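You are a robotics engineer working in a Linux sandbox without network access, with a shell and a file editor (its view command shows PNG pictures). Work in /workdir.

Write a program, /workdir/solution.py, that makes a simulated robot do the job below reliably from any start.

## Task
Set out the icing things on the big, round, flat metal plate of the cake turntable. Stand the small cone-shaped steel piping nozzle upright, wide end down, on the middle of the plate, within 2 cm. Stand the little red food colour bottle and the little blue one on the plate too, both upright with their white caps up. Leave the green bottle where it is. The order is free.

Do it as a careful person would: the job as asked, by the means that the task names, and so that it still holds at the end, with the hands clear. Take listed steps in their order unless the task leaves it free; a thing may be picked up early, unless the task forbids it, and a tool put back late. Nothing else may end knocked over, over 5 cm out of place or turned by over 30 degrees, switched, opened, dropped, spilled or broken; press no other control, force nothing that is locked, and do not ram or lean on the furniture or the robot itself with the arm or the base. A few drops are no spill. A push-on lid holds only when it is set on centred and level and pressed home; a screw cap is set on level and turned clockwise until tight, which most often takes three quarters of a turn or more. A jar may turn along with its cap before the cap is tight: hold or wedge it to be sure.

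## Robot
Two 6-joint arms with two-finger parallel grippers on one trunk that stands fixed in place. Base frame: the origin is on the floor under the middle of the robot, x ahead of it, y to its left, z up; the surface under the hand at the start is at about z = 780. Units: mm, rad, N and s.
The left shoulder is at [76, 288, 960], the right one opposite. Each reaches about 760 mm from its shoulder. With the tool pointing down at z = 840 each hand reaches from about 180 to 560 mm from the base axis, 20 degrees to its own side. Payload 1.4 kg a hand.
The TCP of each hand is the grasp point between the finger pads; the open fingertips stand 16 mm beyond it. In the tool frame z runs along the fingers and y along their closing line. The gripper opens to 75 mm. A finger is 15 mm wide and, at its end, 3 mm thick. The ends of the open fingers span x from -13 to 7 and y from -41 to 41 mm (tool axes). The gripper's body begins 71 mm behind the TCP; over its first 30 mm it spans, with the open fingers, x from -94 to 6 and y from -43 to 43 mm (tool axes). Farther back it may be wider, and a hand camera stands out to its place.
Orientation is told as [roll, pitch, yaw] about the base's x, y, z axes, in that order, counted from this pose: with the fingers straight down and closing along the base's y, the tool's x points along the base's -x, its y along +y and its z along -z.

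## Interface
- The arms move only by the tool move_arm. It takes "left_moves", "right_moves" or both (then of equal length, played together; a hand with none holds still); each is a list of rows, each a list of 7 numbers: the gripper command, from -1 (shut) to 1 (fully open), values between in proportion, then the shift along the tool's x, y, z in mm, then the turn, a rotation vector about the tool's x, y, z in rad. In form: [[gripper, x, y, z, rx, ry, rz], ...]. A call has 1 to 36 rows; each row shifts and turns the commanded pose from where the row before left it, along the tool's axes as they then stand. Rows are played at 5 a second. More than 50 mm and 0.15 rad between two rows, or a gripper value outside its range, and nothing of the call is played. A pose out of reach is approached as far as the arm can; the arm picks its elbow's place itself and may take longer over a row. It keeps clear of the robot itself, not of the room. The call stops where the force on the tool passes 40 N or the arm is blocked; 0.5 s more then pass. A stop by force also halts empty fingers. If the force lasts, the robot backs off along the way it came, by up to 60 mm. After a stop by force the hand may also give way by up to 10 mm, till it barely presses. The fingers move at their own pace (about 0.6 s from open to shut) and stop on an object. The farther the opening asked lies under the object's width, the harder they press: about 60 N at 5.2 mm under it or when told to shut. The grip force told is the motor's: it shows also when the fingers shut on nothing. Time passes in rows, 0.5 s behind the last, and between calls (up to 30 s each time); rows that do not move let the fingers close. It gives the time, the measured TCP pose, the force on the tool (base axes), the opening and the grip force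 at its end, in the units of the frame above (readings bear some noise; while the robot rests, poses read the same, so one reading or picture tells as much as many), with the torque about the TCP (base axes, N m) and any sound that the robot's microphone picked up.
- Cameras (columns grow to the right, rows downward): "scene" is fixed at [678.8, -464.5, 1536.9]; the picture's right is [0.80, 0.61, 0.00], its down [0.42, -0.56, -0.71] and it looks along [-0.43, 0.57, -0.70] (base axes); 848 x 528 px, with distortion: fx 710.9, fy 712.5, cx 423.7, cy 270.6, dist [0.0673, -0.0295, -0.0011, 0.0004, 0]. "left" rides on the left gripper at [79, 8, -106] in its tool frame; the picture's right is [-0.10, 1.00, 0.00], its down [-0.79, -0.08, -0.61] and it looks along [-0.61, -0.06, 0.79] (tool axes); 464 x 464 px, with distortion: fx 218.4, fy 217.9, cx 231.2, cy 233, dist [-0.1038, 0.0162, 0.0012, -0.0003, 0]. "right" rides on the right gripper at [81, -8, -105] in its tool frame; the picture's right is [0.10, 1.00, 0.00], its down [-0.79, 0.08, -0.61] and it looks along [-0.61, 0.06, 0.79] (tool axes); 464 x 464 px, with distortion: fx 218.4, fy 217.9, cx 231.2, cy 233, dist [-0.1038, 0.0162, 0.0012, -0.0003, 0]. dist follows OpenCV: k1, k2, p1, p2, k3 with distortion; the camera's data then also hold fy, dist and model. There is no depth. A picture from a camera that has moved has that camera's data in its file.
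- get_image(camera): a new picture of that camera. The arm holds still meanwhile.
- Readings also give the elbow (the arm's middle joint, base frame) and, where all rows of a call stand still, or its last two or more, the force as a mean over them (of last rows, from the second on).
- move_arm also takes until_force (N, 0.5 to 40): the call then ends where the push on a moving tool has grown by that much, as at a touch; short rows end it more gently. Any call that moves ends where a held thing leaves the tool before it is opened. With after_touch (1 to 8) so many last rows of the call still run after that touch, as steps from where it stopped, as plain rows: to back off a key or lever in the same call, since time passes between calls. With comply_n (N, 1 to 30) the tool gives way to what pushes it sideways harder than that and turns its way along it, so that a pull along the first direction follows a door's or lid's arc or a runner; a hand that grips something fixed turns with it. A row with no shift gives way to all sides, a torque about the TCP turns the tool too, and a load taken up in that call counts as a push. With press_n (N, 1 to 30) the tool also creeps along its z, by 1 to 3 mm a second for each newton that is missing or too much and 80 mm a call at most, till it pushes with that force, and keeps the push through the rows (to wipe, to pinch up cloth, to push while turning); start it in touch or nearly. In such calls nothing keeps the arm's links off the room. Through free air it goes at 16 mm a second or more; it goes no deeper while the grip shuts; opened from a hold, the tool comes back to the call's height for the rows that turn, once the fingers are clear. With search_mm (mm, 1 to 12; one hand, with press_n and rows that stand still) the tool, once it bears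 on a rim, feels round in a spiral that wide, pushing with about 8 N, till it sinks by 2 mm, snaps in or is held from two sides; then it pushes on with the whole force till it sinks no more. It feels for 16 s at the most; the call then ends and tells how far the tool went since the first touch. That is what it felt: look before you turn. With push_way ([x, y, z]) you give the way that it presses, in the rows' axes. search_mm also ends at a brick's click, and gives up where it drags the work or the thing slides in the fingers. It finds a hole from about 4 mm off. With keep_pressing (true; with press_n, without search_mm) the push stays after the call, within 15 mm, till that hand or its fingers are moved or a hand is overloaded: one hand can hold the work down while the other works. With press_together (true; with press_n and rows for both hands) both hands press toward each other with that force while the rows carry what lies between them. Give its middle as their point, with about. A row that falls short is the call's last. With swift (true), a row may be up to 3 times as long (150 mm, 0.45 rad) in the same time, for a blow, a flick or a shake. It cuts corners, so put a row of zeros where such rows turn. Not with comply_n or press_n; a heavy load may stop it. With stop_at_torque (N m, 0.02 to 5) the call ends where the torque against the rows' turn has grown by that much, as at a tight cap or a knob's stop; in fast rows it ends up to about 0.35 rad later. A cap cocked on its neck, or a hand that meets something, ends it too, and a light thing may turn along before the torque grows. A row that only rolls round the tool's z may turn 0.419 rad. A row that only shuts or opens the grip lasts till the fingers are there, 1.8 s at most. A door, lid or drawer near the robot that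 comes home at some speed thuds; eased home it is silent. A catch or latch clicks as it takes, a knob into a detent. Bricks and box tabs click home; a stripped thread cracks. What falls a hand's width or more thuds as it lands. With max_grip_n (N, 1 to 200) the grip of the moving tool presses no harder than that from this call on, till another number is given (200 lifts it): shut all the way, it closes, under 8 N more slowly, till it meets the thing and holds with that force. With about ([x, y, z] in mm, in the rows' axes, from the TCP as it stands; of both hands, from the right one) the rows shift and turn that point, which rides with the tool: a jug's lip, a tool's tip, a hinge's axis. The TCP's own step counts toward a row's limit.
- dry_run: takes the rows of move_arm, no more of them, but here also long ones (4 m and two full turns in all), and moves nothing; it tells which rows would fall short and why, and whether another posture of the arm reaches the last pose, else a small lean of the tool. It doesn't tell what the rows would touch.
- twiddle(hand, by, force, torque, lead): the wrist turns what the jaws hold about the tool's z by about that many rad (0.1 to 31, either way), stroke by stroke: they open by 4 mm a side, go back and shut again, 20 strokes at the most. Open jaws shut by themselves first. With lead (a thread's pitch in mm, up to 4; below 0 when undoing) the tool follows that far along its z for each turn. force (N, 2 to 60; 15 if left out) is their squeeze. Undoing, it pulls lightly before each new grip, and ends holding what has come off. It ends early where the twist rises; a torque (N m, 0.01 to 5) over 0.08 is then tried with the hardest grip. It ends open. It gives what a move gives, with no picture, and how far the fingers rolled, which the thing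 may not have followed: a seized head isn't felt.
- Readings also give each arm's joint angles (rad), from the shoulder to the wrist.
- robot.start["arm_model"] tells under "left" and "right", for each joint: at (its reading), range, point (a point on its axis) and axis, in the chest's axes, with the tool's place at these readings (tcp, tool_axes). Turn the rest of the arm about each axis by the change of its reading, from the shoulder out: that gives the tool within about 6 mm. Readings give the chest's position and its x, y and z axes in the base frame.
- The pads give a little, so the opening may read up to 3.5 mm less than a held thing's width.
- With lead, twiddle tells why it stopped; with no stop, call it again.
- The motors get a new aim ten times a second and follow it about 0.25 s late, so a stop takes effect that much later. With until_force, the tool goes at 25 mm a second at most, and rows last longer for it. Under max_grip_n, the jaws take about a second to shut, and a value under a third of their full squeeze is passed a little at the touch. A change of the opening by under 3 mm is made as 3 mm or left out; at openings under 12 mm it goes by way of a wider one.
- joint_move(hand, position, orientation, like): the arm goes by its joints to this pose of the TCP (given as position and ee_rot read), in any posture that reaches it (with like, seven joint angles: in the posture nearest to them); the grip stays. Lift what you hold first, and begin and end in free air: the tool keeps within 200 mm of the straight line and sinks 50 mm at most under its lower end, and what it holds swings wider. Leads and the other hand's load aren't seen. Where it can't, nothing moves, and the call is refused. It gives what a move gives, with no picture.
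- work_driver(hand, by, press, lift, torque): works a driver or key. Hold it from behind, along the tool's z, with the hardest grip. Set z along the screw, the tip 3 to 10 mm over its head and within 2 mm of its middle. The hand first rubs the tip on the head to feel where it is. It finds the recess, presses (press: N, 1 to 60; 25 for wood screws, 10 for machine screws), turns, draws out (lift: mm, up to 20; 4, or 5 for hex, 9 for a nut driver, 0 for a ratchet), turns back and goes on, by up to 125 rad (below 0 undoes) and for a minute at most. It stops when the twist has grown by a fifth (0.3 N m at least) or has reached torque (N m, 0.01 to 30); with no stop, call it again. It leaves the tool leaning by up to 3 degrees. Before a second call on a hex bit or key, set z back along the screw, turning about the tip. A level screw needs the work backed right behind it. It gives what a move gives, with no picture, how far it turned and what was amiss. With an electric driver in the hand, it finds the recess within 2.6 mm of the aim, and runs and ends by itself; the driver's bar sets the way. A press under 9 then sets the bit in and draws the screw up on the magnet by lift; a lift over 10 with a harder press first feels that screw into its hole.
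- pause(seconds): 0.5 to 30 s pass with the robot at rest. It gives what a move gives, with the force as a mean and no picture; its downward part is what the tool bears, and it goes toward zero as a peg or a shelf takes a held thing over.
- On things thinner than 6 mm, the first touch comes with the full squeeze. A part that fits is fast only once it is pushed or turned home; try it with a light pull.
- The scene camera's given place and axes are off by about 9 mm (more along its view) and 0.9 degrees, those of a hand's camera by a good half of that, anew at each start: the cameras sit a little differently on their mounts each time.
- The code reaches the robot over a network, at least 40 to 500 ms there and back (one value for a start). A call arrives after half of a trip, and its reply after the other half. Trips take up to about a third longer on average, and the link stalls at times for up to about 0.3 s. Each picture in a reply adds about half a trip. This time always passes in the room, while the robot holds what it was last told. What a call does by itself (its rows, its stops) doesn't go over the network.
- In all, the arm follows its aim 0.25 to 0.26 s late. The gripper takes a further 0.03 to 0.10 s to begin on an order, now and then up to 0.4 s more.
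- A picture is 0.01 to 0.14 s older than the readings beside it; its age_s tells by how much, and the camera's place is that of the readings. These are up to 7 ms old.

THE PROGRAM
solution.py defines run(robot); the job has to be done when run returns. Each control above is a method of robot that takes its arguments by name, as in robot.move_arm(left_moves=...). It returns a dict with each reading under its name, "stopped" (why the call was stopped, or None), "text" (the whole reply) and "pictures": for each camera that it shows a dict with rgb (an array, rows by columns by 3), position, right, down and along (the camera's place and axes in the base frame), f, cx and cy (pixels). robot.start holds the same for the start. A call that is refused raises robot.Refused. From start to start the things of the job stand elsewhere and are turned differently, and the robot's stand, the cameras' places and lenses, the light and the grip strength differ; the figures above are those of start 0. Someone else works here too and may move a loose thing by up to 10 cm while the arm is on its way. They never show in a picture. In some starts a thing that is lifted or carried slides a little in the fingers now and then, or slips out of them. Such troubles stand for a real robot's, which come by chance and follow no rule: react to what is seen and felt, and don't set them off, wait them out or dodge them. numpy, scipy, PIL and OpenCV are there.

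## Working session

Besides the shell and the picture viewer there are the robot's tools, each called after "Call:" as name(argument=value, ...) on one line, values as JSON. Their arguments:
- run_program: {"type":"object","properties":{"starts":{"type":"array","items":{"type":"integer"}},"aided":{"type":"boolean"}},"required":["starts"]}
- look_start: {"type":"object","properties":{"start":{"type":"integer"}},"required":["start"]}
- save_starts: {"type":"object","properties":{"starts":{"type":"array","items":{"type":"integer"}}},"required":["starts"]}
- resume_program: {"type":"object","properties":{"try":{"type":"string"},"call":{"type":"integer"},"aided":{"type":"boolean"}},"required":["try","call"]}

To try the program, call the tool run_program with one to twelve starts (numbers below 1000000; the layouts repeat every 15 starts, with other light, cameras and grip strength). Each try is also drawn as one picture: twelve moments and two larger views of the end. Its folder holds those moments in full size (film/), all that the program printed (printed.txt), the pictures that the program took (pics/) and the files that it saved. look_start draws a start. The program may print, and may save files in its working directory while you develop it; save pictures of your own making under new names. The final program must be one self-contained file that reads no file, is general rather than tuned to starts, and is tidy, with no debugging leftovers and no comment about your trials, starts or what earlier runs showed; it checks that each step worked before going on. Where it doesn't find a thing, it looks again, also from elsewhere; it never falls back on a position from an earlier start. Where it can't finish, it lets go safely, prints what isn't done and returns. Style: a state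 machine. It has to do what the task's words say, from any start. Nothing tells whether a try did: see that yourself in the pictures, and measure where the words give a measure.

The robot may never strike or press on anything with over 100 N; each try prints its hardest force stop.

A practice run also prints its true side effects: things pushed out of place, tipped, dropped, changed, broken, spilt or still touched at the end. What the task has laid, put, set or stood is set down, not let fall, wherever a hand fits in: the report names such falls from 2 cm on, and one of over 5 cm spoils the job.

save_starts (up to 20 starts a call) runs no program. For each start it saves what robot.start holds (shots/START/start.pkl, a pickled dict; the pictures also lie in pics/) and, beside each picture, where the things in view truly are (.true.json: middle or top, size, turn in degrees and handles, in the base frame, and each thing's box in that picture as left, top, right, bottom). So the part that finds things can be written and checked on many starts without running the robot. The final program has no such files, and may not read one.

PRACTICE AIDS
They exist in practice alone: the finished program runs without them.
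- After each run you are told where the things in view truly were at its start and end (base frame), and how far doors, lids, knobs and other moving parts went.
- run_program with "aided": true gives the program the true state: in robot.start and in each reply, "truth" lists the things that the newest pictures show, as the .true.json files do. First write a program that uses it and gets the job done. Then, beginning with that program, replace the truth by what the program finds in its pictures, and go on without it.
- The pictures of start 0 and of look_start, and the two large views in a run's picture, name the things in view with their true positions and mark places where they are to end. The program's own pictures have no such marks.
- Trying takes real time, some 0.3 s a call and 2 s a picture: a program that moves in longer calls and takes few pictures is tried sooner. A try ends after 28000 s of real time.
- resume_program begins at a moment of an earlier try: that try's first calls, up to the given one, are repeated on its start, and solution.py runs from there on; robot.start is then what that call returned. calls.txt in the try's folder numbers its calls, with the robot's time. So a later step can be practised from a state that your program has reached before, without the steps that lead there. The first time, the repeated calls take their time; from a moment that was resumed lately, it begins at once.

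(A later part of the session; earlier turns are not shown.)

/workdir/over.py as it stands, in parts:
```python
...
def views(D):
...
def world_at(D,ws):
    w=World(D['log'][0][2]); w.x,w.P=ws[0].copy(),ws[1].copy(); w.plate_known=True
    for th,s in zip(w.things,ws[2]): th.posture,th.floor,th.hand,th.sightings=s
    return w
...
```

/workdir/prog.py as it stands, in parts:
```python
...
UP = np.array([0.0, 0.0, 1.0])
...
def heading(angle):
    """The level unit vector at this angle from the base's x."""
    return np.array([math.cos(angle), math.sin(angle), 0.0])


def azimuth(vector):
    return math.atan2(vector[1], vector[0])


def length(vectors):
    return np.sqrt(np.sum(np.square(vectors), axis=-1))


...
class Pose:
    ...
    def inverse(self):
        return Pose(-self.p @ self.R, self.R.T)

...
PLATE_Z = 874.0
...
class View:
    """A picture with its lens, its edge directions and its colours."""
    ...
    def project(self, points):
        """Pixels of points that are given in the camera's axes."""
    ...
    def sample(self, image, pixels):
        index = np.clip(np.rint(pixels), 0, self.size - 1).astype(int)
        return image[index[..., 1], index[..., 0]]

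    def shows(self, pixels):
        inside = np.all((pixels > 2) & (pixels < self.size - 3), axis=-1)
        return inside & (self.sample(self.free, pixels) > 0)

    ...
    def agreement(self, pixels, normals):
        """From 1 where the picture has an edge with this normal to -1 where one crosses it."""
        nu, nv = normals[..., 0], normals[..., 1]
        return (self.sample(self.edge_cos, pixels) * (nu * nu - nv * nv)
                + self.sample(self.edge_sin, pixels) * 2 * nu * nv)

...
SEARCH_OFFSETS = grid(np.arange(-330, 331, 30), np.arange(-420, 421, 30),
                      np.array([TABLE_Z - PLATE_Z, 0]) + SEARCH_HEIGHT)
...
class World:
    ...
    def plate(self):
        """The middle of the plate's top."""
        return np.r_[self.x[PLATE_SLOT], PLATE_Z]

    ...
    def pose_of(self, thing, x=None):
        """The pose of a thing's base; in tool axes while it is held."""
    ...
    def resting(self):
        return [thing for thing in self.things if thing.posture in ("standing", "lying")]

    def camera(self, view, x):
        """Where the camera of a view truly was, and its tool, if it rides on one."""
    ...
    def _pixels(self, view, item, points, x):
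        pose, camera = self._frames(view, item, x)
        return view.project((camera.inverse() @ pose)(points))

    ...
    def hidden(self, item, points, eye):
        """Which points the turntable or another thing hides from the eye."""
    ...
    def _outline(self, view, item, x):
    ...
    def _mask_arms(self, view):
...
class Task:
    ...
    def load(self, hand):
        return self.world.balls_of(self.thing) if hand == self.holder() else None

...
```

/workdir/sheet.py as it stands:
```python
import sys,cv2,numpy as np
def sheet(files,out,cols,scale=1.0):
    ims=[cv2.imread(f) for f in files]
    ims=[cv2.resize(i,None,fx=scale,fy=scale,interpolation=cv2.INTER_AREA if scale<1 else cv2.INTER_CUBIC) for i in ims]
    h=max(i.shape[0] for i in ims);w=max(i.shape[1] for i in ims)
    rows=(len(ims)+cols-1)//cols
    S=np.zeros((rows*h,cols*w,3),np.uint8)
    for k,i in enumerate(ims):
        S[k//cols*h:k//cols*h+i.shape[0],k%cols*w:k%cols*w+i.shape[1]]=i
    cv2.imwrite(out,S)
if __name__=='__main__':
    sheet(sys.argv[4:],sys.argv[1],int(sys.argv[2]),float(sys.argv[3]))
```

Call:
run_program(starts=[135,136,137,138,139,140,141,142,143,144,145,149])

```text
start 135: the program ran to its end; ended at 802 s after 443 calls; force stops 1, the hardest at 40 N; side effects: piping nozzle tipped; picture: runs/036_start135/film.png
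truly, at the start (base frame, mm): piping nozzle middle [332.0, 170.0, 801.0], turned -122.0 degrees; cake turntable plate top top [488.0, 100.0, 874.0], turned 90.0 degrees; food colour bottle middle [334.0, -56.0, 817.0], turned 160.0 degrees; food colour bottle middle [571.0, -23.0, 817.0], turned 172.0 degrees; oil dish middle [420.0, -460.0, 798.0], turned 90.0 degrees; cake turntable plate middle [488.0, 100.0, 868.0], turned to -0.0 degrees (shut 0.0, open 360.0); small baking tin middle [640.0, -460.0, 787.0], turned 90.0 degrees; food colour bottle middle [668.0, -140.0, 817.0], turned 90.0 degrees; cake turntable middle [488.0, 100.0, 820.0], turned -90.0 degrees; pastry brush middle [800.0, -300.0, 785.0], turned 90.0 degrees
truly, at the end (base frame, mm): piping nozzle middle [360.0, 438.0, 787.0], turned -149.0 degrees; cake turntable plate top top [488.0, 100.0, 874.0], turned 103.0 degrees; food colour bottle middle [424.0, 85.0, 911.0], turned -168.0 degrees; food colour bottle middle [527.0, 46.0, 911.0], turned 129.0 degrees; oil dish middle [420.0, -460.0, 798.0], turned 90.0 degrees; dumpling wrapper press middle [545.0, 500.0, 808.0], turned -90.0 degrees; cake turntable plate middle [488.0, 100.0, 868.0], turned to 13.4 degrees (shut 0.0, open 360.0); cake turntable middle [488.0, 100.0, 820.0], turned -90.0 degrees; dumpling wrapper press lever middle [691.0, 500.0, 948.0], turned to 100.0 degrees (shut 0.0, open 100.0); small baking tin middle [640.0, -460.0, 787.0], turned 90.0 degrees
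truly, parts that move: cake turntable plate turns from 0 (shut) to 360 (open) degrees: -0 at the start, -0 to 13.4 on the way, 13.4 at the end; table drawer eight slides from 0 (shut) to 270 (open) mm: 0 at the start, 0 to 0 on the way, 0 at the end; table drawer nine slides from 0 (shut) to 270 (open) mm: 0 at the start, 0 to 0 on the way, 0 at the end; table drawer seven slides from 0 (shut) to 270 (open) mm: 0 at the start, 0 to 0 on the way, 0 at the end; dumpling wrapper press lever turns from 0 (shut) to 100 (open) degrees: 100 at the start, 100 to 100 on the way, 100 at the end; rice cake extruder crank turns from 0 (shut) to 360 (open) degrees: 0 at the start, 0 to 0 on the way, 0 at the end
CARRY: stopped in row 8 (left hand): the held thing left the tool; the commanded pose is now the measured one
the piping nozzle has slipped out of the fingers
ALIGN: the arm fell short
ALIGN: the arm fell short
ALIGN: the arm fell short
ALIGN: the arm fell short
ALIGN: the arm fell short
ALIGN: the arm fell short
ALIGN: the arm fell short
GRASP: missed the piping nozzle
GRASP: missed the piping nozzle
GRASP: missed the piping nozzle
not done: the piping nozzle hasn't been stood in its place

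start 136: the program ran to its end; ended at 150 s after 76 calls; force stops 0; side effects: none; picture: runs/036_start136/film.png
truly, at the start (base frame, mm): piping nozzle middle [410.0, 34.0, 801.0], turned -93.0 degrees; cake turntable plate top top [520.0, -4.0, 874.0], turned 90.0 degrees; food colour bottle middle [428.0, -283.0, 817.0], turned -106.0 degrees; food colour bottle middle [640.0, -187.0, 817.0], turned -83.0 degrees; cake turntable plate middle [520.0, -4.0, 868.0], turned to -0.0 degrees (shut 0.0, open 360.0); oil dish middle [420.0, -510.0, 798.0], turned 90.0 degrees; dumpling wrapper press middle [545.0, 450.0, 808.0], turned -90.0 degrees; cake turntable middle [520.0, -4.0, 820.0], turned -90.0 degrees; dumpling wrapper press lever middle [691.0, 450.0, 948.0], turned to 100.0 degrees (shut 0.0, open 100.0)
truly, at the end (base frame, mm): piping nozzle middle [522.0, -1.0, 895.0], turned 39.0 degrees; cake turntable plate top top [520.0, -4.0, 874.0], turned 94.0 degrees; food colour bottle middle [466.0, -40.0, 911.0], turned -66.0 degrees; food colour bottle middle [558.0, -59.0, 911.0], turned -47.0 degrees; oil dish middle [420.0, -510.0, 798.0], turned 90.0 degrees; dumpling wrapper press middle [545.0, 450.0, 808.0], turned -90.0 degrees; dumpling wrapper press lever middle [691.0, 450.0, 948.0], turned to 100.0 degrees (shut 0.0, open 100.0); small baking tin middle [640.0, -510.0, 787.0], turned 90.0 degrees
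truly, parts that move: cake turntable plate turns from 0 (shut) to 360 (open) degrees: -0 at the start, -0.2 to 4.5 on the way, 4.5 at the end; dumpling wrapper press lever turns from 0 (shut) to 100 (open) degrees: 100 at the start, 100 to 100 on the way, 100 at the end

start 137: the program ran to its end; ended at 109 s after 68 calls; force stops 0; side effects: none; picture: runs/036_start137/film.png
truly, at the start (base frame, mm): piping nozzle middle [292.0, 110.0, 801.0], turned -44.0 degrees; cake turntable plate top top [470.0, 53.0, 874.0], turned 90.0 degrees; food colour bottle middle [356.0, -90.0, 817.0], turned 143.0 degrees; food colour bottle middle [420.0, -188.0, 817.0], turned -165.0 degrees; cake turntable plate middle [470.0, 53.0, 868.0], turned to -0.0 degrees (shut 0.0, open 360.0); cake turntable middle [470.0, 53.0, 820.0], turned -90.0 degrees; dumpling wrapper press middle [495.0, 500.0, 808.0], turned -90.0 degrees; dumpling wrapper press lever middle [641.0, 500.0, 948.0], turned to 100.0 degrees (shut 0.0, open 100.0); oil dish middle [370.0, -460.0, 798.0], turned 90.0 degrees
truly, at the end (base frame, mm): piping nozzle middle [474.0, 56.0, 895.0], turned -78.0 degrees; cake turntable plate top top [470.0, 53.0, 874.0], turned 96.0 degrees; food colour bottle middle [419.0, 18.0, 911.0], turned 132.0 degrees; food colour bottle middle [508.0, -2.0, 911.0], turned -126.0 degrees; oil dish middle [370.0, -460.0, 798.0], turned 90.0 degrees; dumpling wrapper press middle [495.0, 500.0, 808.0], turned -90.0 degrees; dumpling wrapper press lever middle [641.0, 500.0, 948.0], turned to 100.0 degrees (shut 0.0, open 100.0); small baking tin middle [590.0, -460.0, 787.0], turned 90.0 degrees; cake turntable plate middle [470.0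, 53.0, 868.0], turned to 6.3 degrees (shut 0.0, open 360.0); cake turntable middle [470.0, 53.0, 820.0], turned -90.0 degrees
truly, parts that move: cake turntable plate turns from 0 (shut) to 360 (open) degrees: -0 at the start, -0.9 to 6.3 on the way, 6.3 at the end; dumpling wrapper press lever turns from 0 (shut) to 100 (open) degrees: 100 at the start, 100 to 100 on the way, 100 at the end
the piping nozzle has slid in the fingers

start 138: the program ran to its end; ended at 131 s after 78 calls; force stops 0; side effects: none; picture: runs/036_start138/film.png
truly, at the start (base frame, mm): piping nozzle middle [452.0, -61.0, 801.0], turned -49.0 degrees; cake turntable plate top top [597.0, 100.0, 874.0], turned 90.0 degrees; food colour bottle middle [343.0, -1.0, 817.0], turned 108.0 degrees; food colour bottle middle [546.0, -125.0, 817.0], turned -7.0 degrees; oil dish middle [420.0, -460.0, 798.0], turned 90.0 degrees; dumpling wrapper press middle [545.0, 500.0, 808.0], turned -90.0 degrees; cake turntable plate middle [597.0, 100.0, 868.0], turned to -0.0 degrees (shut 0.0, open 360.0); cake turntable middle [597.0, 100.0, 820.0], turned -90.0 degrees; small baking tin middle [640.0, -460.0, 787.0], turned 90.0 degrees; dumpling wrapper press lever middle [691.0, 500.0, 948.0], turned to 100.0 degrees (shut 0.0, open 100.0); pastry brush middle [800.0, -300.0, 785.0], turned 90.0 degrees; food colour bottle middle [777.0, -140.0, 817.0], turned 90.0 degrees
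truly, at the end (base frame, mm): piping nozzle middle [602.0, 100.0, 895.0], turned -15.0 degrees; cake turntable plate top top [597.0, 100.0, 874.0], turned 95.0 degrees; food colour bottle middle [536.0, 93.0, 911.0], turned 133.0 degrees; food colour bottle middle [601.0, 36.0, 911.0], turned 10.0 degrees; oil dish middle [420.0, -460.0, 798.0], turned 90.0 degrees; dumpling wrapper press middle [545.0, 500.0, 808.0], turned -90.0 degrees; small baking tin middle [640.0, -460.0, 787.0], turned 90.0 degrees; dumpling wrapper press lever middle [691.0, 500.0, 948.0], turned to 100.0 degrees (shut 0.0, open 100.0)
truly, parts that move: cake turntable plate turns from 0 (shut) to 360 (open) degrees: -0 at the start, -0 to 5.1 on the way, 5.1 at the end; dumpling wrapper press lever turns from 0 (shut) to 100 (open) degrees: 100 at the start, 100 to 100 on the way, 100 at the end

start 139: the program ran to its end; ended at 136 s after 83 calls; force stops 0; side effects: none; picture: runs/036_start139/film.png
truly, at the start (base frame, mm): piping nozzle middle [333.0, 144.0, 801.0], turned -73.0 degrees; cake turntable plate top top [470.0, 232.0, 874.0], turned 90.0 degrees; food colour bottle middle [342.0, 216.0, 817.0], turned 110.0 degrees; food colour bottle middle [554.0, -6.0, 817.0], turned -51.0 degrees; oil dish middle [370.0, -410.0, 798.0], turned 90.0 degrees; small baking tin middle [590.0, -410.0, 787.0], turned 90.0 degrees; cake turntable plate middle [470.0, 232.0, 868.0], turned to -0.0 degrees (shut 0.0, open 360.0); cake turntable middle [470.0, 232.0, 820.0], turned -90.0 degrees; pastry brush middle [750.0, -250.0, 785.0], turned 90.0 degrees; food colour bottle middle [650.0, -8.0, 817.0], turned 90.0 degrees; dumpling wrapper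 press middle [495.0, 550.0, 808.0], turned -90.0 degrees
truly, at the end (base frame, mm): piping nozzle middle [470.0, 233.0, 895.0], turned -51.0 degrees; cake turntable plate top top [470.0, 232.0, 874.0], turned 89.0 degrees; food colour bottle middle [413.0, 201.0, 911.0], turned 123.0 degrees; food colour bottle middle [534.0, 198.0, 911.0], turned -69.0 degrees; oil dish middle [370.0, -410.0, 798.0], turned 90.0 degrees; cake turntable plate middle [470.0, 232.0, 868.0], turned to -0.5 degrees (shut 0.0, open 360.0); cake turntable middle [470.0, 232.0, 820.0], turned -90.0 degrees; dumpling wrapper press middle [495.0, 550.0, 808.0], turned -90.0 degrees; small baking tin middle [590.0, -410.0, 787.0], turned 90.0 degrees; dumpling wrapper press lever middle [641.0, 550.0, 948.0], turned to 100.0 degrees (shut 0.0, open 100.0)
truly, parts that move: cake turntable plate turns from 0 (shut) to 360 (open) degrees: -0 at the start, -1 to -0 on the way, -0.5 at the end; dumpling wrapper press lever turns from 0 (shut) to 100 (open) degrees: 100 at the start, 100 to 100 on the way, 100 at the end

start 140: the program ran to its end; ended at 121 s after 72 calls; force stops 0; side effects: none; picture: runs/036_start140/film.png
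truly, at the start (base frame, mm): piping nozzle middle [367.0, -29.0, 801.0], turned 81.0 degrees; cake turntable plate top top [520.0, 154.0, 874.0], turned 90.0 degrees; food colour bottle middle [317.0, -34.0, 817.0], turned -138.0 degrees; food colour bottle middle [516.0, -110.0, 817.0], turned -92.0 degrees; cake turntable plate middle [520.0, 154.0, 868.0], turned to -0.0 degrees (shut 0.0, open 360.0); cake turntable middle [520.0, 154.0, 820.0], turned -90.0 degrees
truly, at the end (base frame, mm): piping nozzle middle [520.0, 155.0, 895.0], turned 82.0 degrees; cake turntable plate top top [520.0, 154.0, 874.0], turned 96.0 degrees; food colour bottle middle [454.0, 148.0, 911.0], turned -96.0 degrees; food colour bottle middle [528.0, 91.0, 911.0], turned -67.0 degrees; oil dish middle [420.0, -460.0, 798.0], turned 90.0 degrees; cake turntable plate middle [520.0, 154.0, 868.0], turned to 6.4 degrees (shut 0.0, open 360.0); dumpling wrapper press middle [545.0, 500.0, 808.0], turned -90.0 degrees; cake turntable middle [520.0, 154.0, 820.0], turned -90.0 degrees; table drawer seven middle [503.0, -367.0, 671.0], slid to 0.0 (shut 0.0, open 270.0); small baking tin middle [640.0, -460.0, 787.0], turned 90.0 degrees; dumpling wrapper press lever middle [691.0, 500.0, 948.0], turned to 100.0 degrees (shut 0.0, open 100.0)
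truly, parts that move: cake turntable plate turns from 0 (shut) to 360 (open) degrees: -0 at the start, -0.2 to 6.4 on the way, 6.4 at the end; dumpling wrapper press lever turns from 0 (shut) to 100 (open) degrees: 100 at the start, 100 to 100 on the way, 100 at the end; table drawer eight slides from 0 (shut) to 270 (open) mm: 0 at the start, 0 to 0 on the way, 0 at the end; table drawer seven slides from 0 (shut) to 270 (open) mm: 0 at the start, 0 to 0 on the way, 0 at the end

start 141: the program ran to its end; ended at 123 s after 71 calls; force stops 0; side effects: none; picture: runs/036_start141/film.png
truly, at the start (base frame, mm): piping nozzle middle [353.0, 221.0, 801.0], turned 12.0 degrees; cake turntable plate top top [480.0, 150.0, 874.0], turned 90.0 degrees; food colour bottle middle [365.0, 39.0, 817.0], turned -63.0 degrees; food colour bottle middle [656.0, 80.0, 817.0], turned -2.0 degrees; oil dish middle [420.0, -410.0, 798.0], turned 90.0 degrees; cake turntable plate middle [480.0, 150.0, 868.0], turned to -0.0 degrees (shut 0.0, open 360.0); small baking tin middle [640.0, -410.0, 787.0], turned 90.0 degrees; cake turntable middle [480.0, 150.0, 820.0], turned -90.0 degrees; food colour bottle middle [660.0, -90.0, 817.0], turned 90.0 degrees; pastry brush middle [800.0, -250.0, 785.0], turned 90.0 degrees
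truly, at the end (base frame, mm): piping nozzle middle [479.0, 148.0, 895.0], turned -32.0 degrees; cake turntable plate top top [480.0, 150.0, 874.0], turned 91.0 degrees; food colour bottle middle [425.0, 119.0, 911.0], turned -61.0 degrees; food colour bottle middle [513.0, 95.0, 911.0], turned -1.0 degrees; oil dish middle [420.0, -410.0, 798.0], turned 90.0 degrees; cake turntable plate middle [480.0, 150.0, 868.0], turned to 0.6 degrees (shut 0.0, open 360.0); cake turntable middle [480.0, 150.0, 820.0], turned -90.0 degrees; dumpling wrapper press middle [545.0, 550.0, 808.0], turned -90.0 degrees; small baking tin middle [640.0, -410.0, 787.0], turned 90.0 degrees; dumpling wrapper press lever middle [691.0, 550.0, 948.0], turned to 100.0 degrees (shut 0.0, open 100.0)
truly, parts that move: cake turntable plate turns from 0 (shut) to 360 (open) degrees: -0 at the start, -1.6 to 0.6 on the way, 0.6 at the end; dumpling wrapper press lever turns from 0 (shut) to 100 (open) degrees: 100 at the start, 100 to 100 on the way, 100 at the end; table drawer eight slides from 0 (shut) to 270 (open) mm: 0 at the start, 0 to 0 on the way, 0 at the end; butane stove cartridge lever slides from 0 (shut) to 52 (open) mm: 0 at the start, 0 to 0 on the way, 0 at the end

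start 142: the program ran to its end; ended at 274 s after 162 calls; force stops 0; side effects: none; picture: runs/036_start142/film.png
truly, at the start (base frame, mm): piping nozzle middle [375.0, 120.0, 801.0], turned 51.0 degrees; cake turntable plate top top [623.0, 100.0, 874.0], turned 90.0 degrees; food colour bottle middle [553.0, -43.0, 817.0], turned -110.0 degrees; food colour bottle middle [666.0, -76.0, 817.0], turned 76.0 degrees; dumpling wrapper press middle [595.0, 500.0, 808.0], turned -90.0 degrees
truly, at the end (base frame, mm): piping nozzle middle [625.0, 97.0, 895.0], turned 48.0 degrees; cake turntable plate top top [623.0, 100.0, 874.0], turned 89.0 degrees; food colour bottle middle [566.0, 70.0, 911.0], turned -134.0 degrees; food colour bottle middle [666.0, -76.0, 817.0], turned 76.0 degrees; oil dish middle [470.0, -460.0, 798.0], turned 90.0 degrees; dumpling wrapper press middle [595.0, 500.0, 808.0], turned -90.0 degrees; table drawer seven middle [553.0, -367.0, 671.0], slid to 0.0 (shut 0.0, open 270.0)
truly, parts that move: table drawer seven slides from 0 (shut) to 270 (open) mm: 0 at the start, 0 to 0 on the way, 0 at the end; cake turntable plate turns from 0 (shut) to 360 (open) degrees: -0 at the start, -0.9 to -0 on the way, -0.9 at the end; table drawer eight slides from 0 (shut) to 270 (open) mm: 0 at the start, 0 to 0 on the way, 0 at the end; table drawer nine slides from 0 (shut) to 270 (open) mm: 0 at the start, 0 to 0 on the way, 0 at the end; dumpling wrapper press lever turns from 0 (shut) to 100 (open) degrees: 100 at the start, 100 to 100 on the way, 100 at the end
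not done: the blue bottle hasn't been stood in its place

start 143: the program ran to its end; ended at 166 s after 96 calls; force stops 0; side effects: none; picture: runs/036_start143/film.png
truly, at the start (base frame, mm): piping nozzle middle [499.0, -31.0, 801.0], turned 7.0 degrees; cake turntable plate top top [643.0, 100.0, 874.0], turned 90.0 degrees; food colour bottle middle [439.0, -146.0, 817.0], turned 174.0 degrees; food colour bottle middle [632.0, -161.0, 817.0], turned -107.0 degrees; cake turntable plate middle [643.0, 100.0, 868.0], turned to -0.0 degrees (shut 0.0, open 360.0)
truly, at the end (base frame, mm): piping nozzle middle [650.0, 98.0, 895.0], turned 7.0 degrees; cake turntable plate top top [643.0, 100.0, 874.0], turned 97.0 degrees; food colour bottle middle [582.0, 96.0, 911.0], turned -161.0 degrees; food colour bottle middle [643.0, 35.0, 911.0], turned -82.0 degrees; oil dish middle [470.0, -460.0, 798.0], turned 90.0 degrees; dumpling wrapper press middle [595.0, 500.0, 808.0], turned -90.0 degrees; table drawer seven middle [553.0, -367.0, 671.0], slid to 0.0 (shut 0.0, open 270.0)
truly, parts that move: cake turntable plate turns from 0 (shut) to 360 (open) degrees: -0 at the start, -0 to 7 on the way, 7 at the end; table drawer seven slides from 0 (shut) to 270 (open) mm: 0 at the start, 0 to 0 on the way, 0 at the end; table drawer eight slides from 0 (shut) to 270 (open) mm: 0 at the start, 0 to 0 on the way, 0 at the end; dumpling wrapper press lever turns from 0 (shut) to 100 (open) degrees: 100 at the start, 100 to 100 on the way, 100 at the end; table drawer nine slides from 0 (shut) to 270 (open) mm: 0 at the start, 0 to 0 on the way, 0 at the end
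the piping nozzle has slid in the fingers
SET_DOWN: out of reach

start 144: the program ran to its end; ended at 194 s after 86 calls; force stops 0; side effects: none; picture: runs/036_start144/film.png
truly, at the start (base frame, mm): piping nozzle middle [367.0, 219.0, 801.0], turned 114.0 degrees; cake turntable plate top top [488.0, 150.0, 874.0], turned 90.0 degrees; food colour bottle middle [357.0, -109.0, 817.0], turned -117.0 degrees; food colour bottle middle [453.0, -46.0, 817.0], turned -151.0 degrees; oil dish middle [420.0, -410.0, 798.0], turned 90.0 degrees; small baking tin middle [640.0, -410.0, 787.0], turned 90.0 degrees; food colour bottle middle [668.0, -90.0, 817.0], turned 90.0 degrees; dumpling wrapper press middle [545.0, 550.0, 808.0], turned -90.0 degrees; pastry brush middle [800.0, -250.0, 785.0], turned 90.0 degrees
truly, at the end (base frame, mm): piping nozzle middle [491.0, 149.0, 895.0], turned 159.0 degrees; cake turntable plate top top [488.0, 150.0, 874.0], turned 97.0 degrees; food colour bottle middle [424.0, 141.0, 911.0], turned -71.0 degrees; food colour bottle middle [494.0, 89.0, 911.0], turned -154.0 degrees; oil dish middle [420.0, -410.0, 798.0], turned 90.0 degrees; cake turntable plate middle [488.0, 150.0, 868.0], turned to 7.4 degrees (shut 0.0, open 360.0); dumpling wrapper press middle [545.0, 550.0, 808.0], turned -90.0 degrees; cake turntable middle [488.0, 150.0, 820.0], turned -90.0 degrees; small baking tin middle [640.0, -410.0, 787.0], turned 90.0 degrees; dumpling wrapper press lever middle [691.0, 550.0, 948.0], turned to 100.0 degrees (shut 0.0, open 100.0)
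truly, parts that move: cake turntable plate turns from 0 (shut) to 360 (open) degrees: -0 at the start, -0 to 7.4 on the way, 7.4 at the end; dumpling wrapper press lever turns from 0 (shut) to 100 (open) degrees: 100 at the start, 100 to 100 on the way, 100 at the end

start 145: the program ran to its end; ended at 168 s after 86 calls; force stops 0; side effects: none; picture: runs/036_start145/film.png
truly, at the start (base frame, mm): piping nozzle middle [423.0, 9.0, 801.0], turned -144.0 degrees; cake turntable plate top top [570.0, 25.0, 874.0], turned 90.0 degrees; food colour bottle middle [376.0, -97.0, 817.0], turned -160.0 degrees; food colour bottle middle [594.0, -257.0, 817.0], turned -37.0 degrees; cake turntable plate middle [570.0, 25.0, 868.0], turned to -0.0 degrees (shut 0.0, open 360.0); oil dish middle [470.0, -460.0, 798.0], turned 90.0 degrees; dumpling wrapper press middle [595.0, 500.0, 808.0], turned -90.0 degrees; cake turntable middle [570.0, 25.0, 820.0], turned -90.0 degrees
truly, at the end (base frame, mm): piping nozzle middle [569.0, 28.0, 895.0], turned -106.0 degrees; cake turntable plate top top [570.0, 25.0, 874.0], turned 99.0 degrees; food colour bottle middle [509.0, 17.0, 911.0], turned -125.0 degrees; food colour bottle middle [575.0, -42.0, 911.0], turned 5.0 degrees; oil dish middle [470.0, -460.0, 798.0], turned 90.0 degrees; dumpling wrapper press middle [595.0, 500.0, 808.0], turned -90.0 degrees; table drawer seven middle [553.0, -367.0, 671.0], slid to 0.0 (shut 0.0, open 270.0)
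truly, parts that move: cake turntable plate turns from 0 (shut) to 360 (open) degrees: -0 at the start, -0 to 8.9 on the way, 8.5 at the end; table drawer eight slides from 0 (shut) to 270 (open) mm: 0 at the start, 0 to 0 on the way, 0 at the end; table drawer nine slides from 0 (shut) to 270 (open) mm: 0 at the start, 0 to 0 on the way, 0 at the end; table drawer seven slides from 0 (shut) to 270 (open) mm: 0 at the start, 0 to 0 on the way, 0 at the end

start 149: the program ran to its end; ended at 205 s after 103 calls; force stops 0; side effects: none; picture: runs/036_start149/film.png
truly, at the start (base frame, mm): piping nozzle middle [303.0, 110.0, 801.0], turned 61.0 degrees; cake turntable plate top top [438.0, 100.0, 874.0], turned 90.0 degrees; food colour bottle middle [287.0, 4.0, 817.0], turned 89.0 degrees; food colour bottle middle [537.0, -91.0, 817.0], turned 146.0 degrees; oil dish middle [370.0, -460.0, 798.0], turned 90.0 degrees; cake turntable plate middle [438.0, 100.0, 868.0], turned to -0.0 degrees (shut 0.0, open 360.0); small baking tin middle [590.0, -460.0, 787.0], turned 90.0 degrees; food colour bottle middle [618.0, -140.0, 817.0], turned 90.0 degrees; cake turntable middle [438.0, 100.0, 820.0], turned -90.0 degrees; pastry brush middle [750.0, -300.0, 785.0], turned 90.0 degrees; chocolate sauce bottle middle [738.0, -50.0, 859.0], turned 90.0 degrees; lid middle [738.0, -50.0, 950.0], turned 90.0 degrees
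truly, at the end (base frame, mm): piping nozzle middle [437.0, 102.0, 895.0], turned -154.0 degrees; cake turntable plate top top [438.0, 100.0, 874.0], turned 89.0 degrees; food colour bottle middle [373.0, 97.0, 911.0], turned -149.0 degrees; food colour bottle middle [443.0, 35.0, 911.0], turned 176.0 degrees; oil dish middle [370.0, -460.0, 798.0], turned 90.0 degrees; dumpling wrapper press middle [495.0, 500.0, 808.0], turned -90.0 degrees; cake turntable plate middle [438.0, 100.0, 868.0], turned to -0.8 degrees (shut 0.0, open 360.0); dumpling wrapper press lever middle [641.0, 500.0, 948.0], turned to 100.0 degrees (shut 0.0, open 100.0); small baking tin middle [590.0, -460.0, 787.0], turned 90.0 degrees; cake turntable middle [438.0, 100.0, 820.0], turned -90.0 degrees
truly, parts that move: cake turntable plate turns from 0 (shut) to 360 (open) degrees: -0 at the start, -5.2 to -0 on the way, -0.8 at the end; dumpling wrapper press lever turns from 0 (shut) to 100 (open) degrees: 100 at the start, 100 to 100 on the way, 100 at the end
```

View /workdir/runs/036_start142/film.png

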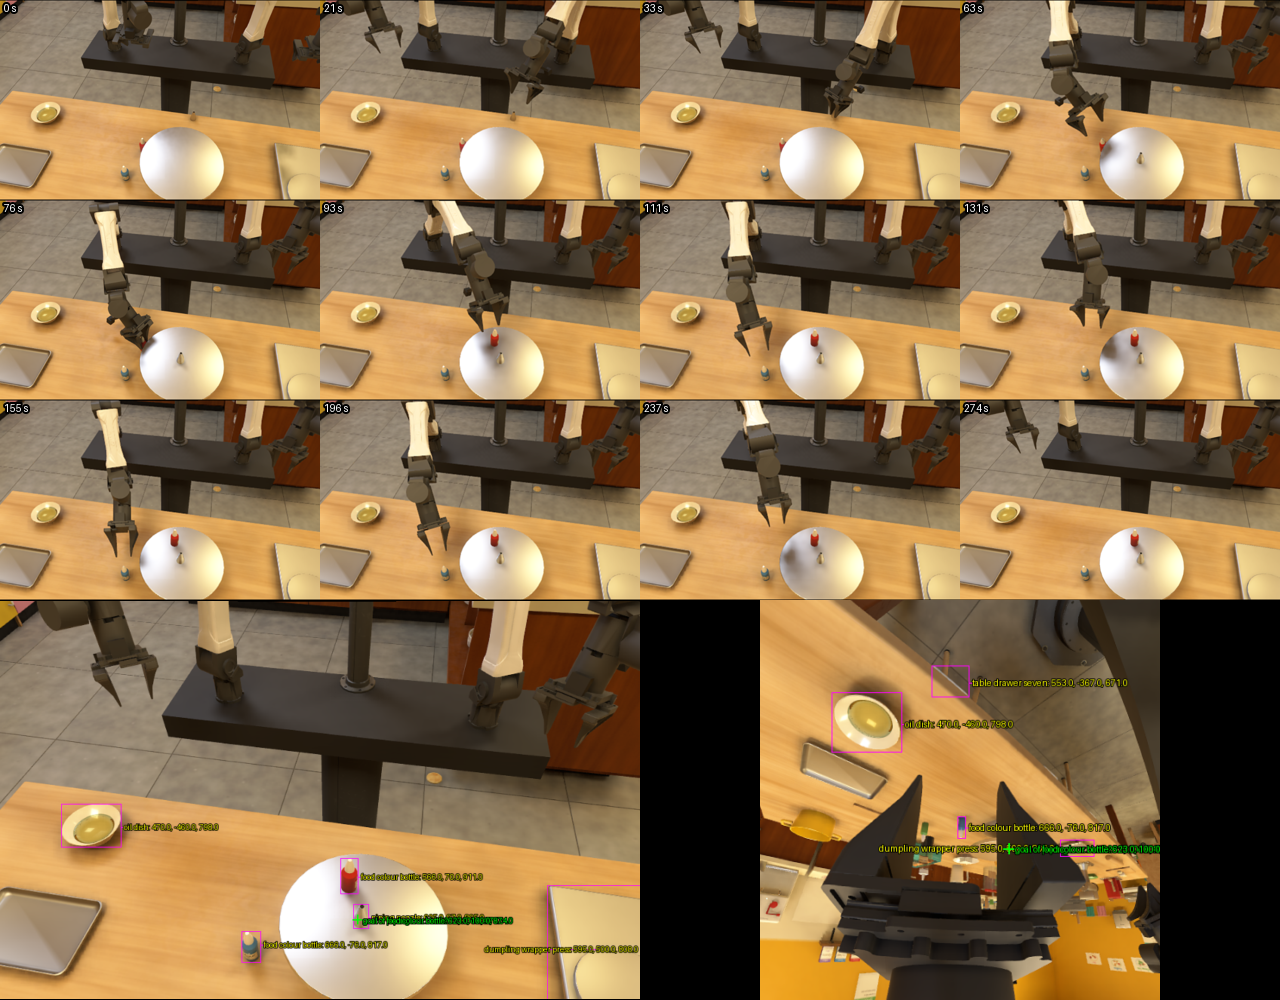

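```bash
cd /workdir && grep get_image runs/036_start142/calls.txt | awk '{printf "%s@%s ",$1,$2}'; echo; ls runs/036_start142/pics/*.png | xargs -n1 basename | sed 's/.png//' | tr '\n' ' '
```

```text
3@11.8 5@21.0 7@23.9 11@28.0 14@33.4 17@40.8 24@50.1 27@62.6 29@65.2 34@70.3 38@76.3 42@82.8 50@92.9 52@98.3 54@100.7 55@101.6 57@105.8 59@108.1 61@111.2 63@113.6 64@114.5 66@117.9 68@120.4 70@124.3 71@124.8 73@127.9 75@130.8 77@136.1 79@139.1 80@139.9 82@144.7 84@147.2 86@151.3 91@156.5 92@157.3 94@161.2 96@163.7 98@168.1 100@170.5 101@171.5 103@175.6 105@177.8 107@181.6 109@185.0 110@185.9 112@189.7 114@192.3 116@196.1 118@198.6 119@199.6 121@203.3 123@205.9 125@209.8 126@210.4 128@213.5 130@216.4 132@222.2 134@225.2 138@229.6 140@231.9 142@237.0 144@239.4 146@243.8 148@246.3 149@247.5 150@248.3 152@254.6 154@257.2 155@258.5 157@263.1 159@265.6 161@268.4 
000_left 000_right 000_scene 005_left 008_left 010_left 015_left 019_scene 023_left 031_left 035_right 038_right 044_right 049_scene 054_right 064_right 067_right 069_right 070_right 073_right 075_right 077_right 080_right 081_right 084_right 086_right 089_right 090_right 092_right 094_right 097_right 100_right 101_right 103_right 106_right 108_right 114_right 115_right 117_right 119_right 122_right 124_right 125_right 128_right 130_right 132_right 135_right 136_right 138_right 140_right 143_right 145_right 146_right 148_right 150_right 153_right 154_right 156_right 158_right 161_right 163_right 167_right 169_right 172_right 174_right 176_right 178_right 179_right 180_right 183_right 185_right 186_right 188_right 190_right 193_right 
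```

```bash
cd /workdir && P=runs/036_start142/pics; python3 sheet.py v/s142.png 3 1.0 $P/067_right.png $P/069_right.png $P/073_right.png $P/075_right.png $P/077_right.png $P/080_right.png
```

```text
(no output)
```

View /workdir/v/s142.png

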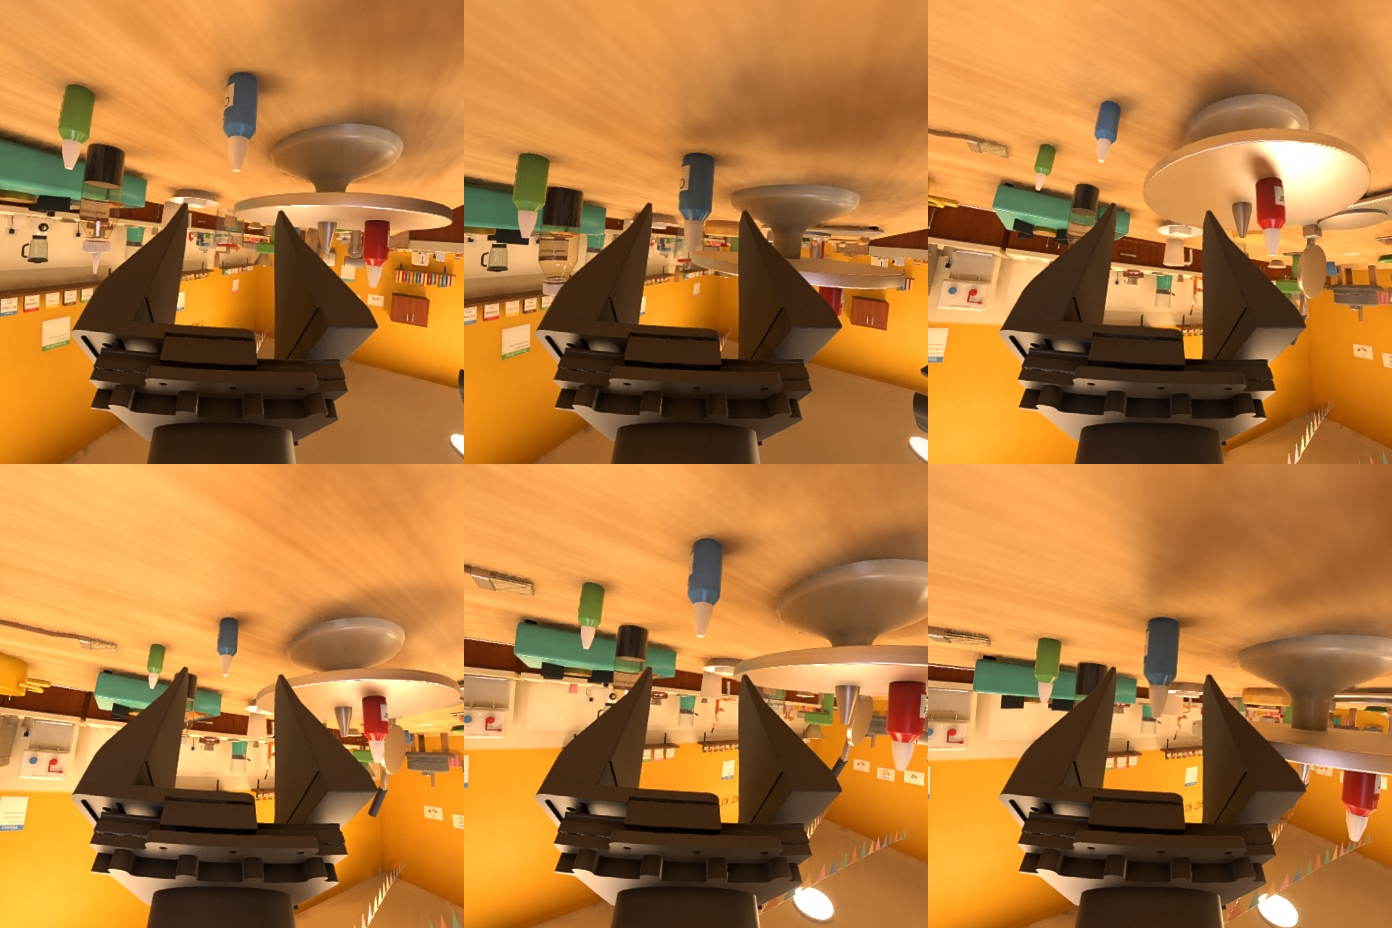

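```bash
cd /workdir && python3 - <<'E'
import cv2, numpy as np
np.set_printoptions(precision=2, suppress=True)
P='runs/036_start142/pics/'
for n,pts in (('067_right',[(245,85),(243,120),(238,155),(78,110),(240,30),(150,300)]),('069_right',[(238,165),(238,185),(234,208),(232,235),(68,180),(240,100),(150,300)]),('080_right',[(234,165),(234,185),(234,208),(232,235),(120,195),(240,100),(150,300)])):
    im=cv2.GaussianBlur(cv2.imread(P+n+'.png')[...,::-1].astype(np.float32),(0,0),.7)
    for u,v in pts:
        c=im[v-1:v+2,u-1:u+2].mean((0,1)); r,g,b=np.log(c+8); print(n,(u,v),c.round(),'warm %.2f cool %.2f'%(r-g,b-g))
E
cat t_col6.py | head -60
```

```text
067_right (245, 85) [69. 67. 68.] warm 0.02 cool 0.02
067_right (243, 120) [75. 80. 84.] warm -0.05 cool 0.05
067_right (238, 155) [207. 148.  98.] warm 0.32 cool -0.38
067_right (78, 110) [ 99. 105.  39.] warm -0.05 cool -0.87
067_right (240, 30) [234. 154.  77.] warm 0.40 cool -0.65
067_right (150, 300) [64. 41. 20.] warm 0.39 cool -0.54
069_right (238, 165) [55. 52. 48.] warm 0.05 cool -0.07
069_right (238, 185) [58. 57. 53.] warm 0.02 cool -0.06
069_right (234, 208) [66. 69. 71.] warm -0.05 cool 0.02
069_right (232, 235) [163. 115.  77.] warm 0.33 cool -0.37
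069_right (68, 180) [90. 95. 35.] warm -0.05 cool -0.87
069_right (240, 100) [195. 128.  65.] warm 0.40 cool -0.62
069_right (150, 300) [62. 39. 20.] warm 0.40 cool -0.53
080_right (234, 165) [63. 59. 56.] warm 0.06 cool -0.05
080_right (234, 185) [67. 66. 64.] warm 0.01 cool -0.04
080_right (234, 208) [66. 69. 71.] warm -0.05 cool 0.03
080_right (232, 235) [177. 125.  82.] warm 0.33 cool -0.40
080_right (120, 195) [102. 112.  43.] warm -0.08 cool -0.85
080_right (240, 100) [172. 106.  51.] warm 0.46 cool -0.66
080_right (150, 300) [78. 52. 29.] warm 0.35 cool -0.50
import glob,pickle,sys
from prog import *
from over import views,world_at,draw
np.set_printoptions(suppress=True, linewidth=200, precision=2)
cases=[('018_start31',76),('018_start38',25),('019_start41',33),('019_start41',56),('019_start41',63),('018_start35',63),('019_start40',27),('019_start43',75),('020_start46',64),('021_start50',110),('021_start53',52),('021_start58',70)]
ims=[]
for run,k in cases:
    D=pickle.load(open(f'runs/{run}/log.pkl','rb'))
    for i,name,pic,r,ws,truth in views(D):
        if i!=k: continue
        w=world_at(D,ws); th=w.blue; v=View(name,pic,r); w._mask_arms(v); at=w.middle_of(th); s0=w._score(v,th,w.x); l0=w._likeness(v,th,w.x)
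        c=w._pixels(v,th,np.array([[0,0,35.]]),w.x)[0]
        th.posture=None; th.sightings=0; ok=w._find(v,th,True)
        print(run,i,'was',at,'score %.2f like %.2f'%(s0,l0),(th.posture,w.middle_of(th),'%.2f'%w._score(v,th,w.x)) if ok else None)
        x0,y0=np.clip(c.astype(int)-60,0,v.size-120)
        a=draw(w,v,pic,2,(x0,y0,x0+120,y0+120)); m=cv2.resize(np.uint8(v.colours['blue']*255)[y0:y0+120,x0:x0+120],None,fx=2,fy=2,interpolation=0)[::-1,::-1]
        ims.append(np.vstack([a,np.dstack([m]*3)]))
cv2.imwrite('v/o.png',np.vstack([np.hstack(ims[:6]),np.hstack(ims[6:])]))
```

```bash
cd /workdir && cat over.py; cat > t_wb.py <<'E'
import glob,pickle,sys
from prog import *
from over import views,world_at
rows=[]
for f in sorted(glob.glob('runs/*/log.pkl'))[int(sys.argv[1])::2]:
    run=f.split('/')[1]
    if run<'018': continue
    D=pickle.load(open(f,'rb'))
    for i,name,pic,r,ws,truth in views(D):
        w=world_at(D,ws); v=View(name,pic,r); w._mask_arms(v); cam=w.camera(v,w.x)[0]; R=dict(run=run,i=i,cam=name)
        def col(px): return np.median(v.sample(v.rgb,px),axis=0) if len(px)>1 else None
        sp=w.plate+SEARCH_OFFSETS; sp=sp[sp[:,2]<PLATE_Z]-12*UP; sp=sp[(sp[:,0]>w.plate[0]-130)&(length((sp-w.plate)[:,:2])<330)]
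        ah=cam.inverse()(sp); px=v.project(ah); ok=(ah[:,2]>.6*length(ah))&v.shows(px)&~w.hidden(None,sp,cam.p)
        R['table']=col(px[ok]) if ok.sum()>10 else None; R['ntab']=ok.sum()
        R['all']=np.median(v.rgb.reshape(-1,3)[::7],axis=0)
        if v.hand: R['hand']=v.rgb[335:400,170:290].reshape(-1,3).mean(0)
        for th in w.resting():
            if th.posture!='standing' or th.sightings<2: continue
            o=w._outline(v,th,w.x)
            if o.share<.7 or v.agreement(o.pixels,o.normals).mean()<.55: continue
            pose=w.pose_of(th); fa=heading(azimuth(pose.inverse()(cam.p)))
            def at(hs,rad):
                pts=np.array(hs)[:,None]*UP+rad*fa; px=w._pixels(v,th,pts,w.x); return v.sample(v.rgb,px[v.shows(px)&~w.hidden(th,pose(pts),cam.p)])
            if th.colour: R[th.colour]=at((4,8,33,36,39,42),10); R[th.colour+'cap']=at((60,64,68),0)
            else: R['nozzle']=at((6,12,18,24),0)
        rows.append(R)
pickle.dump(rows,open(f'/tmp/wb{sys.argv[1]}.pkl','wb'))
E
(python3 t_wb.py 0 & python3 t_wb.py 1; wait); ls -la /tmp/wb*.pkl
```

```text
import sys,pickle,cv2
from prog import *
def load(run):
    D=pickle.load(open(f'runs/{run}/log.pkl','rb')); return D
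def views(D):
    L=D['log']; out=[]; k=0
    for i,(tag,ws,_) in D['worlds']:
        if i==0: name=('scene','left','right')[k]; k+=1; pic=L[0][2]['pictures'][name]; r=L[0][2]
        else:
            name=L[i][1]['camera']; pic=L[i][2]['pictures'][name]
            r=[l[2] for l in L[:i] if l[0]!='get_image' and 'left_position' in l[2]][-1]
        out.append((i,name,pic,r,ws,L[i][2].get('truth')))
    return out
def world_at(D,ws):
    w=World(D['log'][0][2]); w.x,w.P=ws[0].copy(),ws[1].copy(); w.plate_known=True
    for th,s in zip(w.things,ws[2]): th.posture,th.floor,th.hand,th.sightings=s
    return w
def draw(w,v,pic,scale,crop=None,gamma=.75):
    im=np.uint8(255*(np.asarray(pic['rgb'])[...,::-1]/255.)**gamma); x0,y0,x1,y1=crop or (0,0,*v.size)
    im=cv2.resize(im[y0:y1,x0:x1],None,fx=scale,fy=scale,interpolation=cv2.INTER_CUBIC)
    w._mask_arms(v)
    for it in [TURNTABLE]+([FINGERS] if v.hand else [])+[t for t in w.things if t.posture and (t.posture!='held' or t.hand==v.hand)]:
        for u in w._outline(v,it,w.x).pixels:
            cv2.circle(im,tuple(int(a) for a in np.round((u-[x0,y0]+.5)*scale-.5)),1,(0,255,0) if it is not FINGERS else (255,255,0),-1)
    return im[::-1,::-1].copy() if v.hand else im
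if __name__=='__main__':
    D=load(sys.argv[1]); want=[int(a) for a in sys.argv[2].split(',')]; scale=float(sys.argv[3]); cols=int(sys.argv[4]); crop=tuple(map(int,sys.argv[5].split(','))) if len(sys.argv)>5 else None
    ims=[]
    for i,name,pic,r,ws,_ in views(D):
        if i in want:
            im=draw(world_at(D,ws),View(name,pic,r),pic,scale,crop); cv2.putText(im,f'#{i}',(3,14),0,.5,(0,0,255),1); ims.append(im)
    h=max(i.shape[0] for i in ims);w=max(i.shape[1] for i in ims); S=np.zeros(((len(ims)+cols-1)//cols*h,cols*w,3),np.uint8)
    for k,i in enumerate(ims): S[k//cols*h:k//cols*h+i.shape[0],k%cols*w:k%cols*w+i.shape[1]]=i
    cv2.imwrite('v/o.png',S)
-rw-r--r-- 1 agent agent 371460 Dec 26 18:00 /tmp/wb0.pkl
-rw-r--r-- 1 agent agent 413247 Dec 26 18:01 /tmp/wb1.pkl
```

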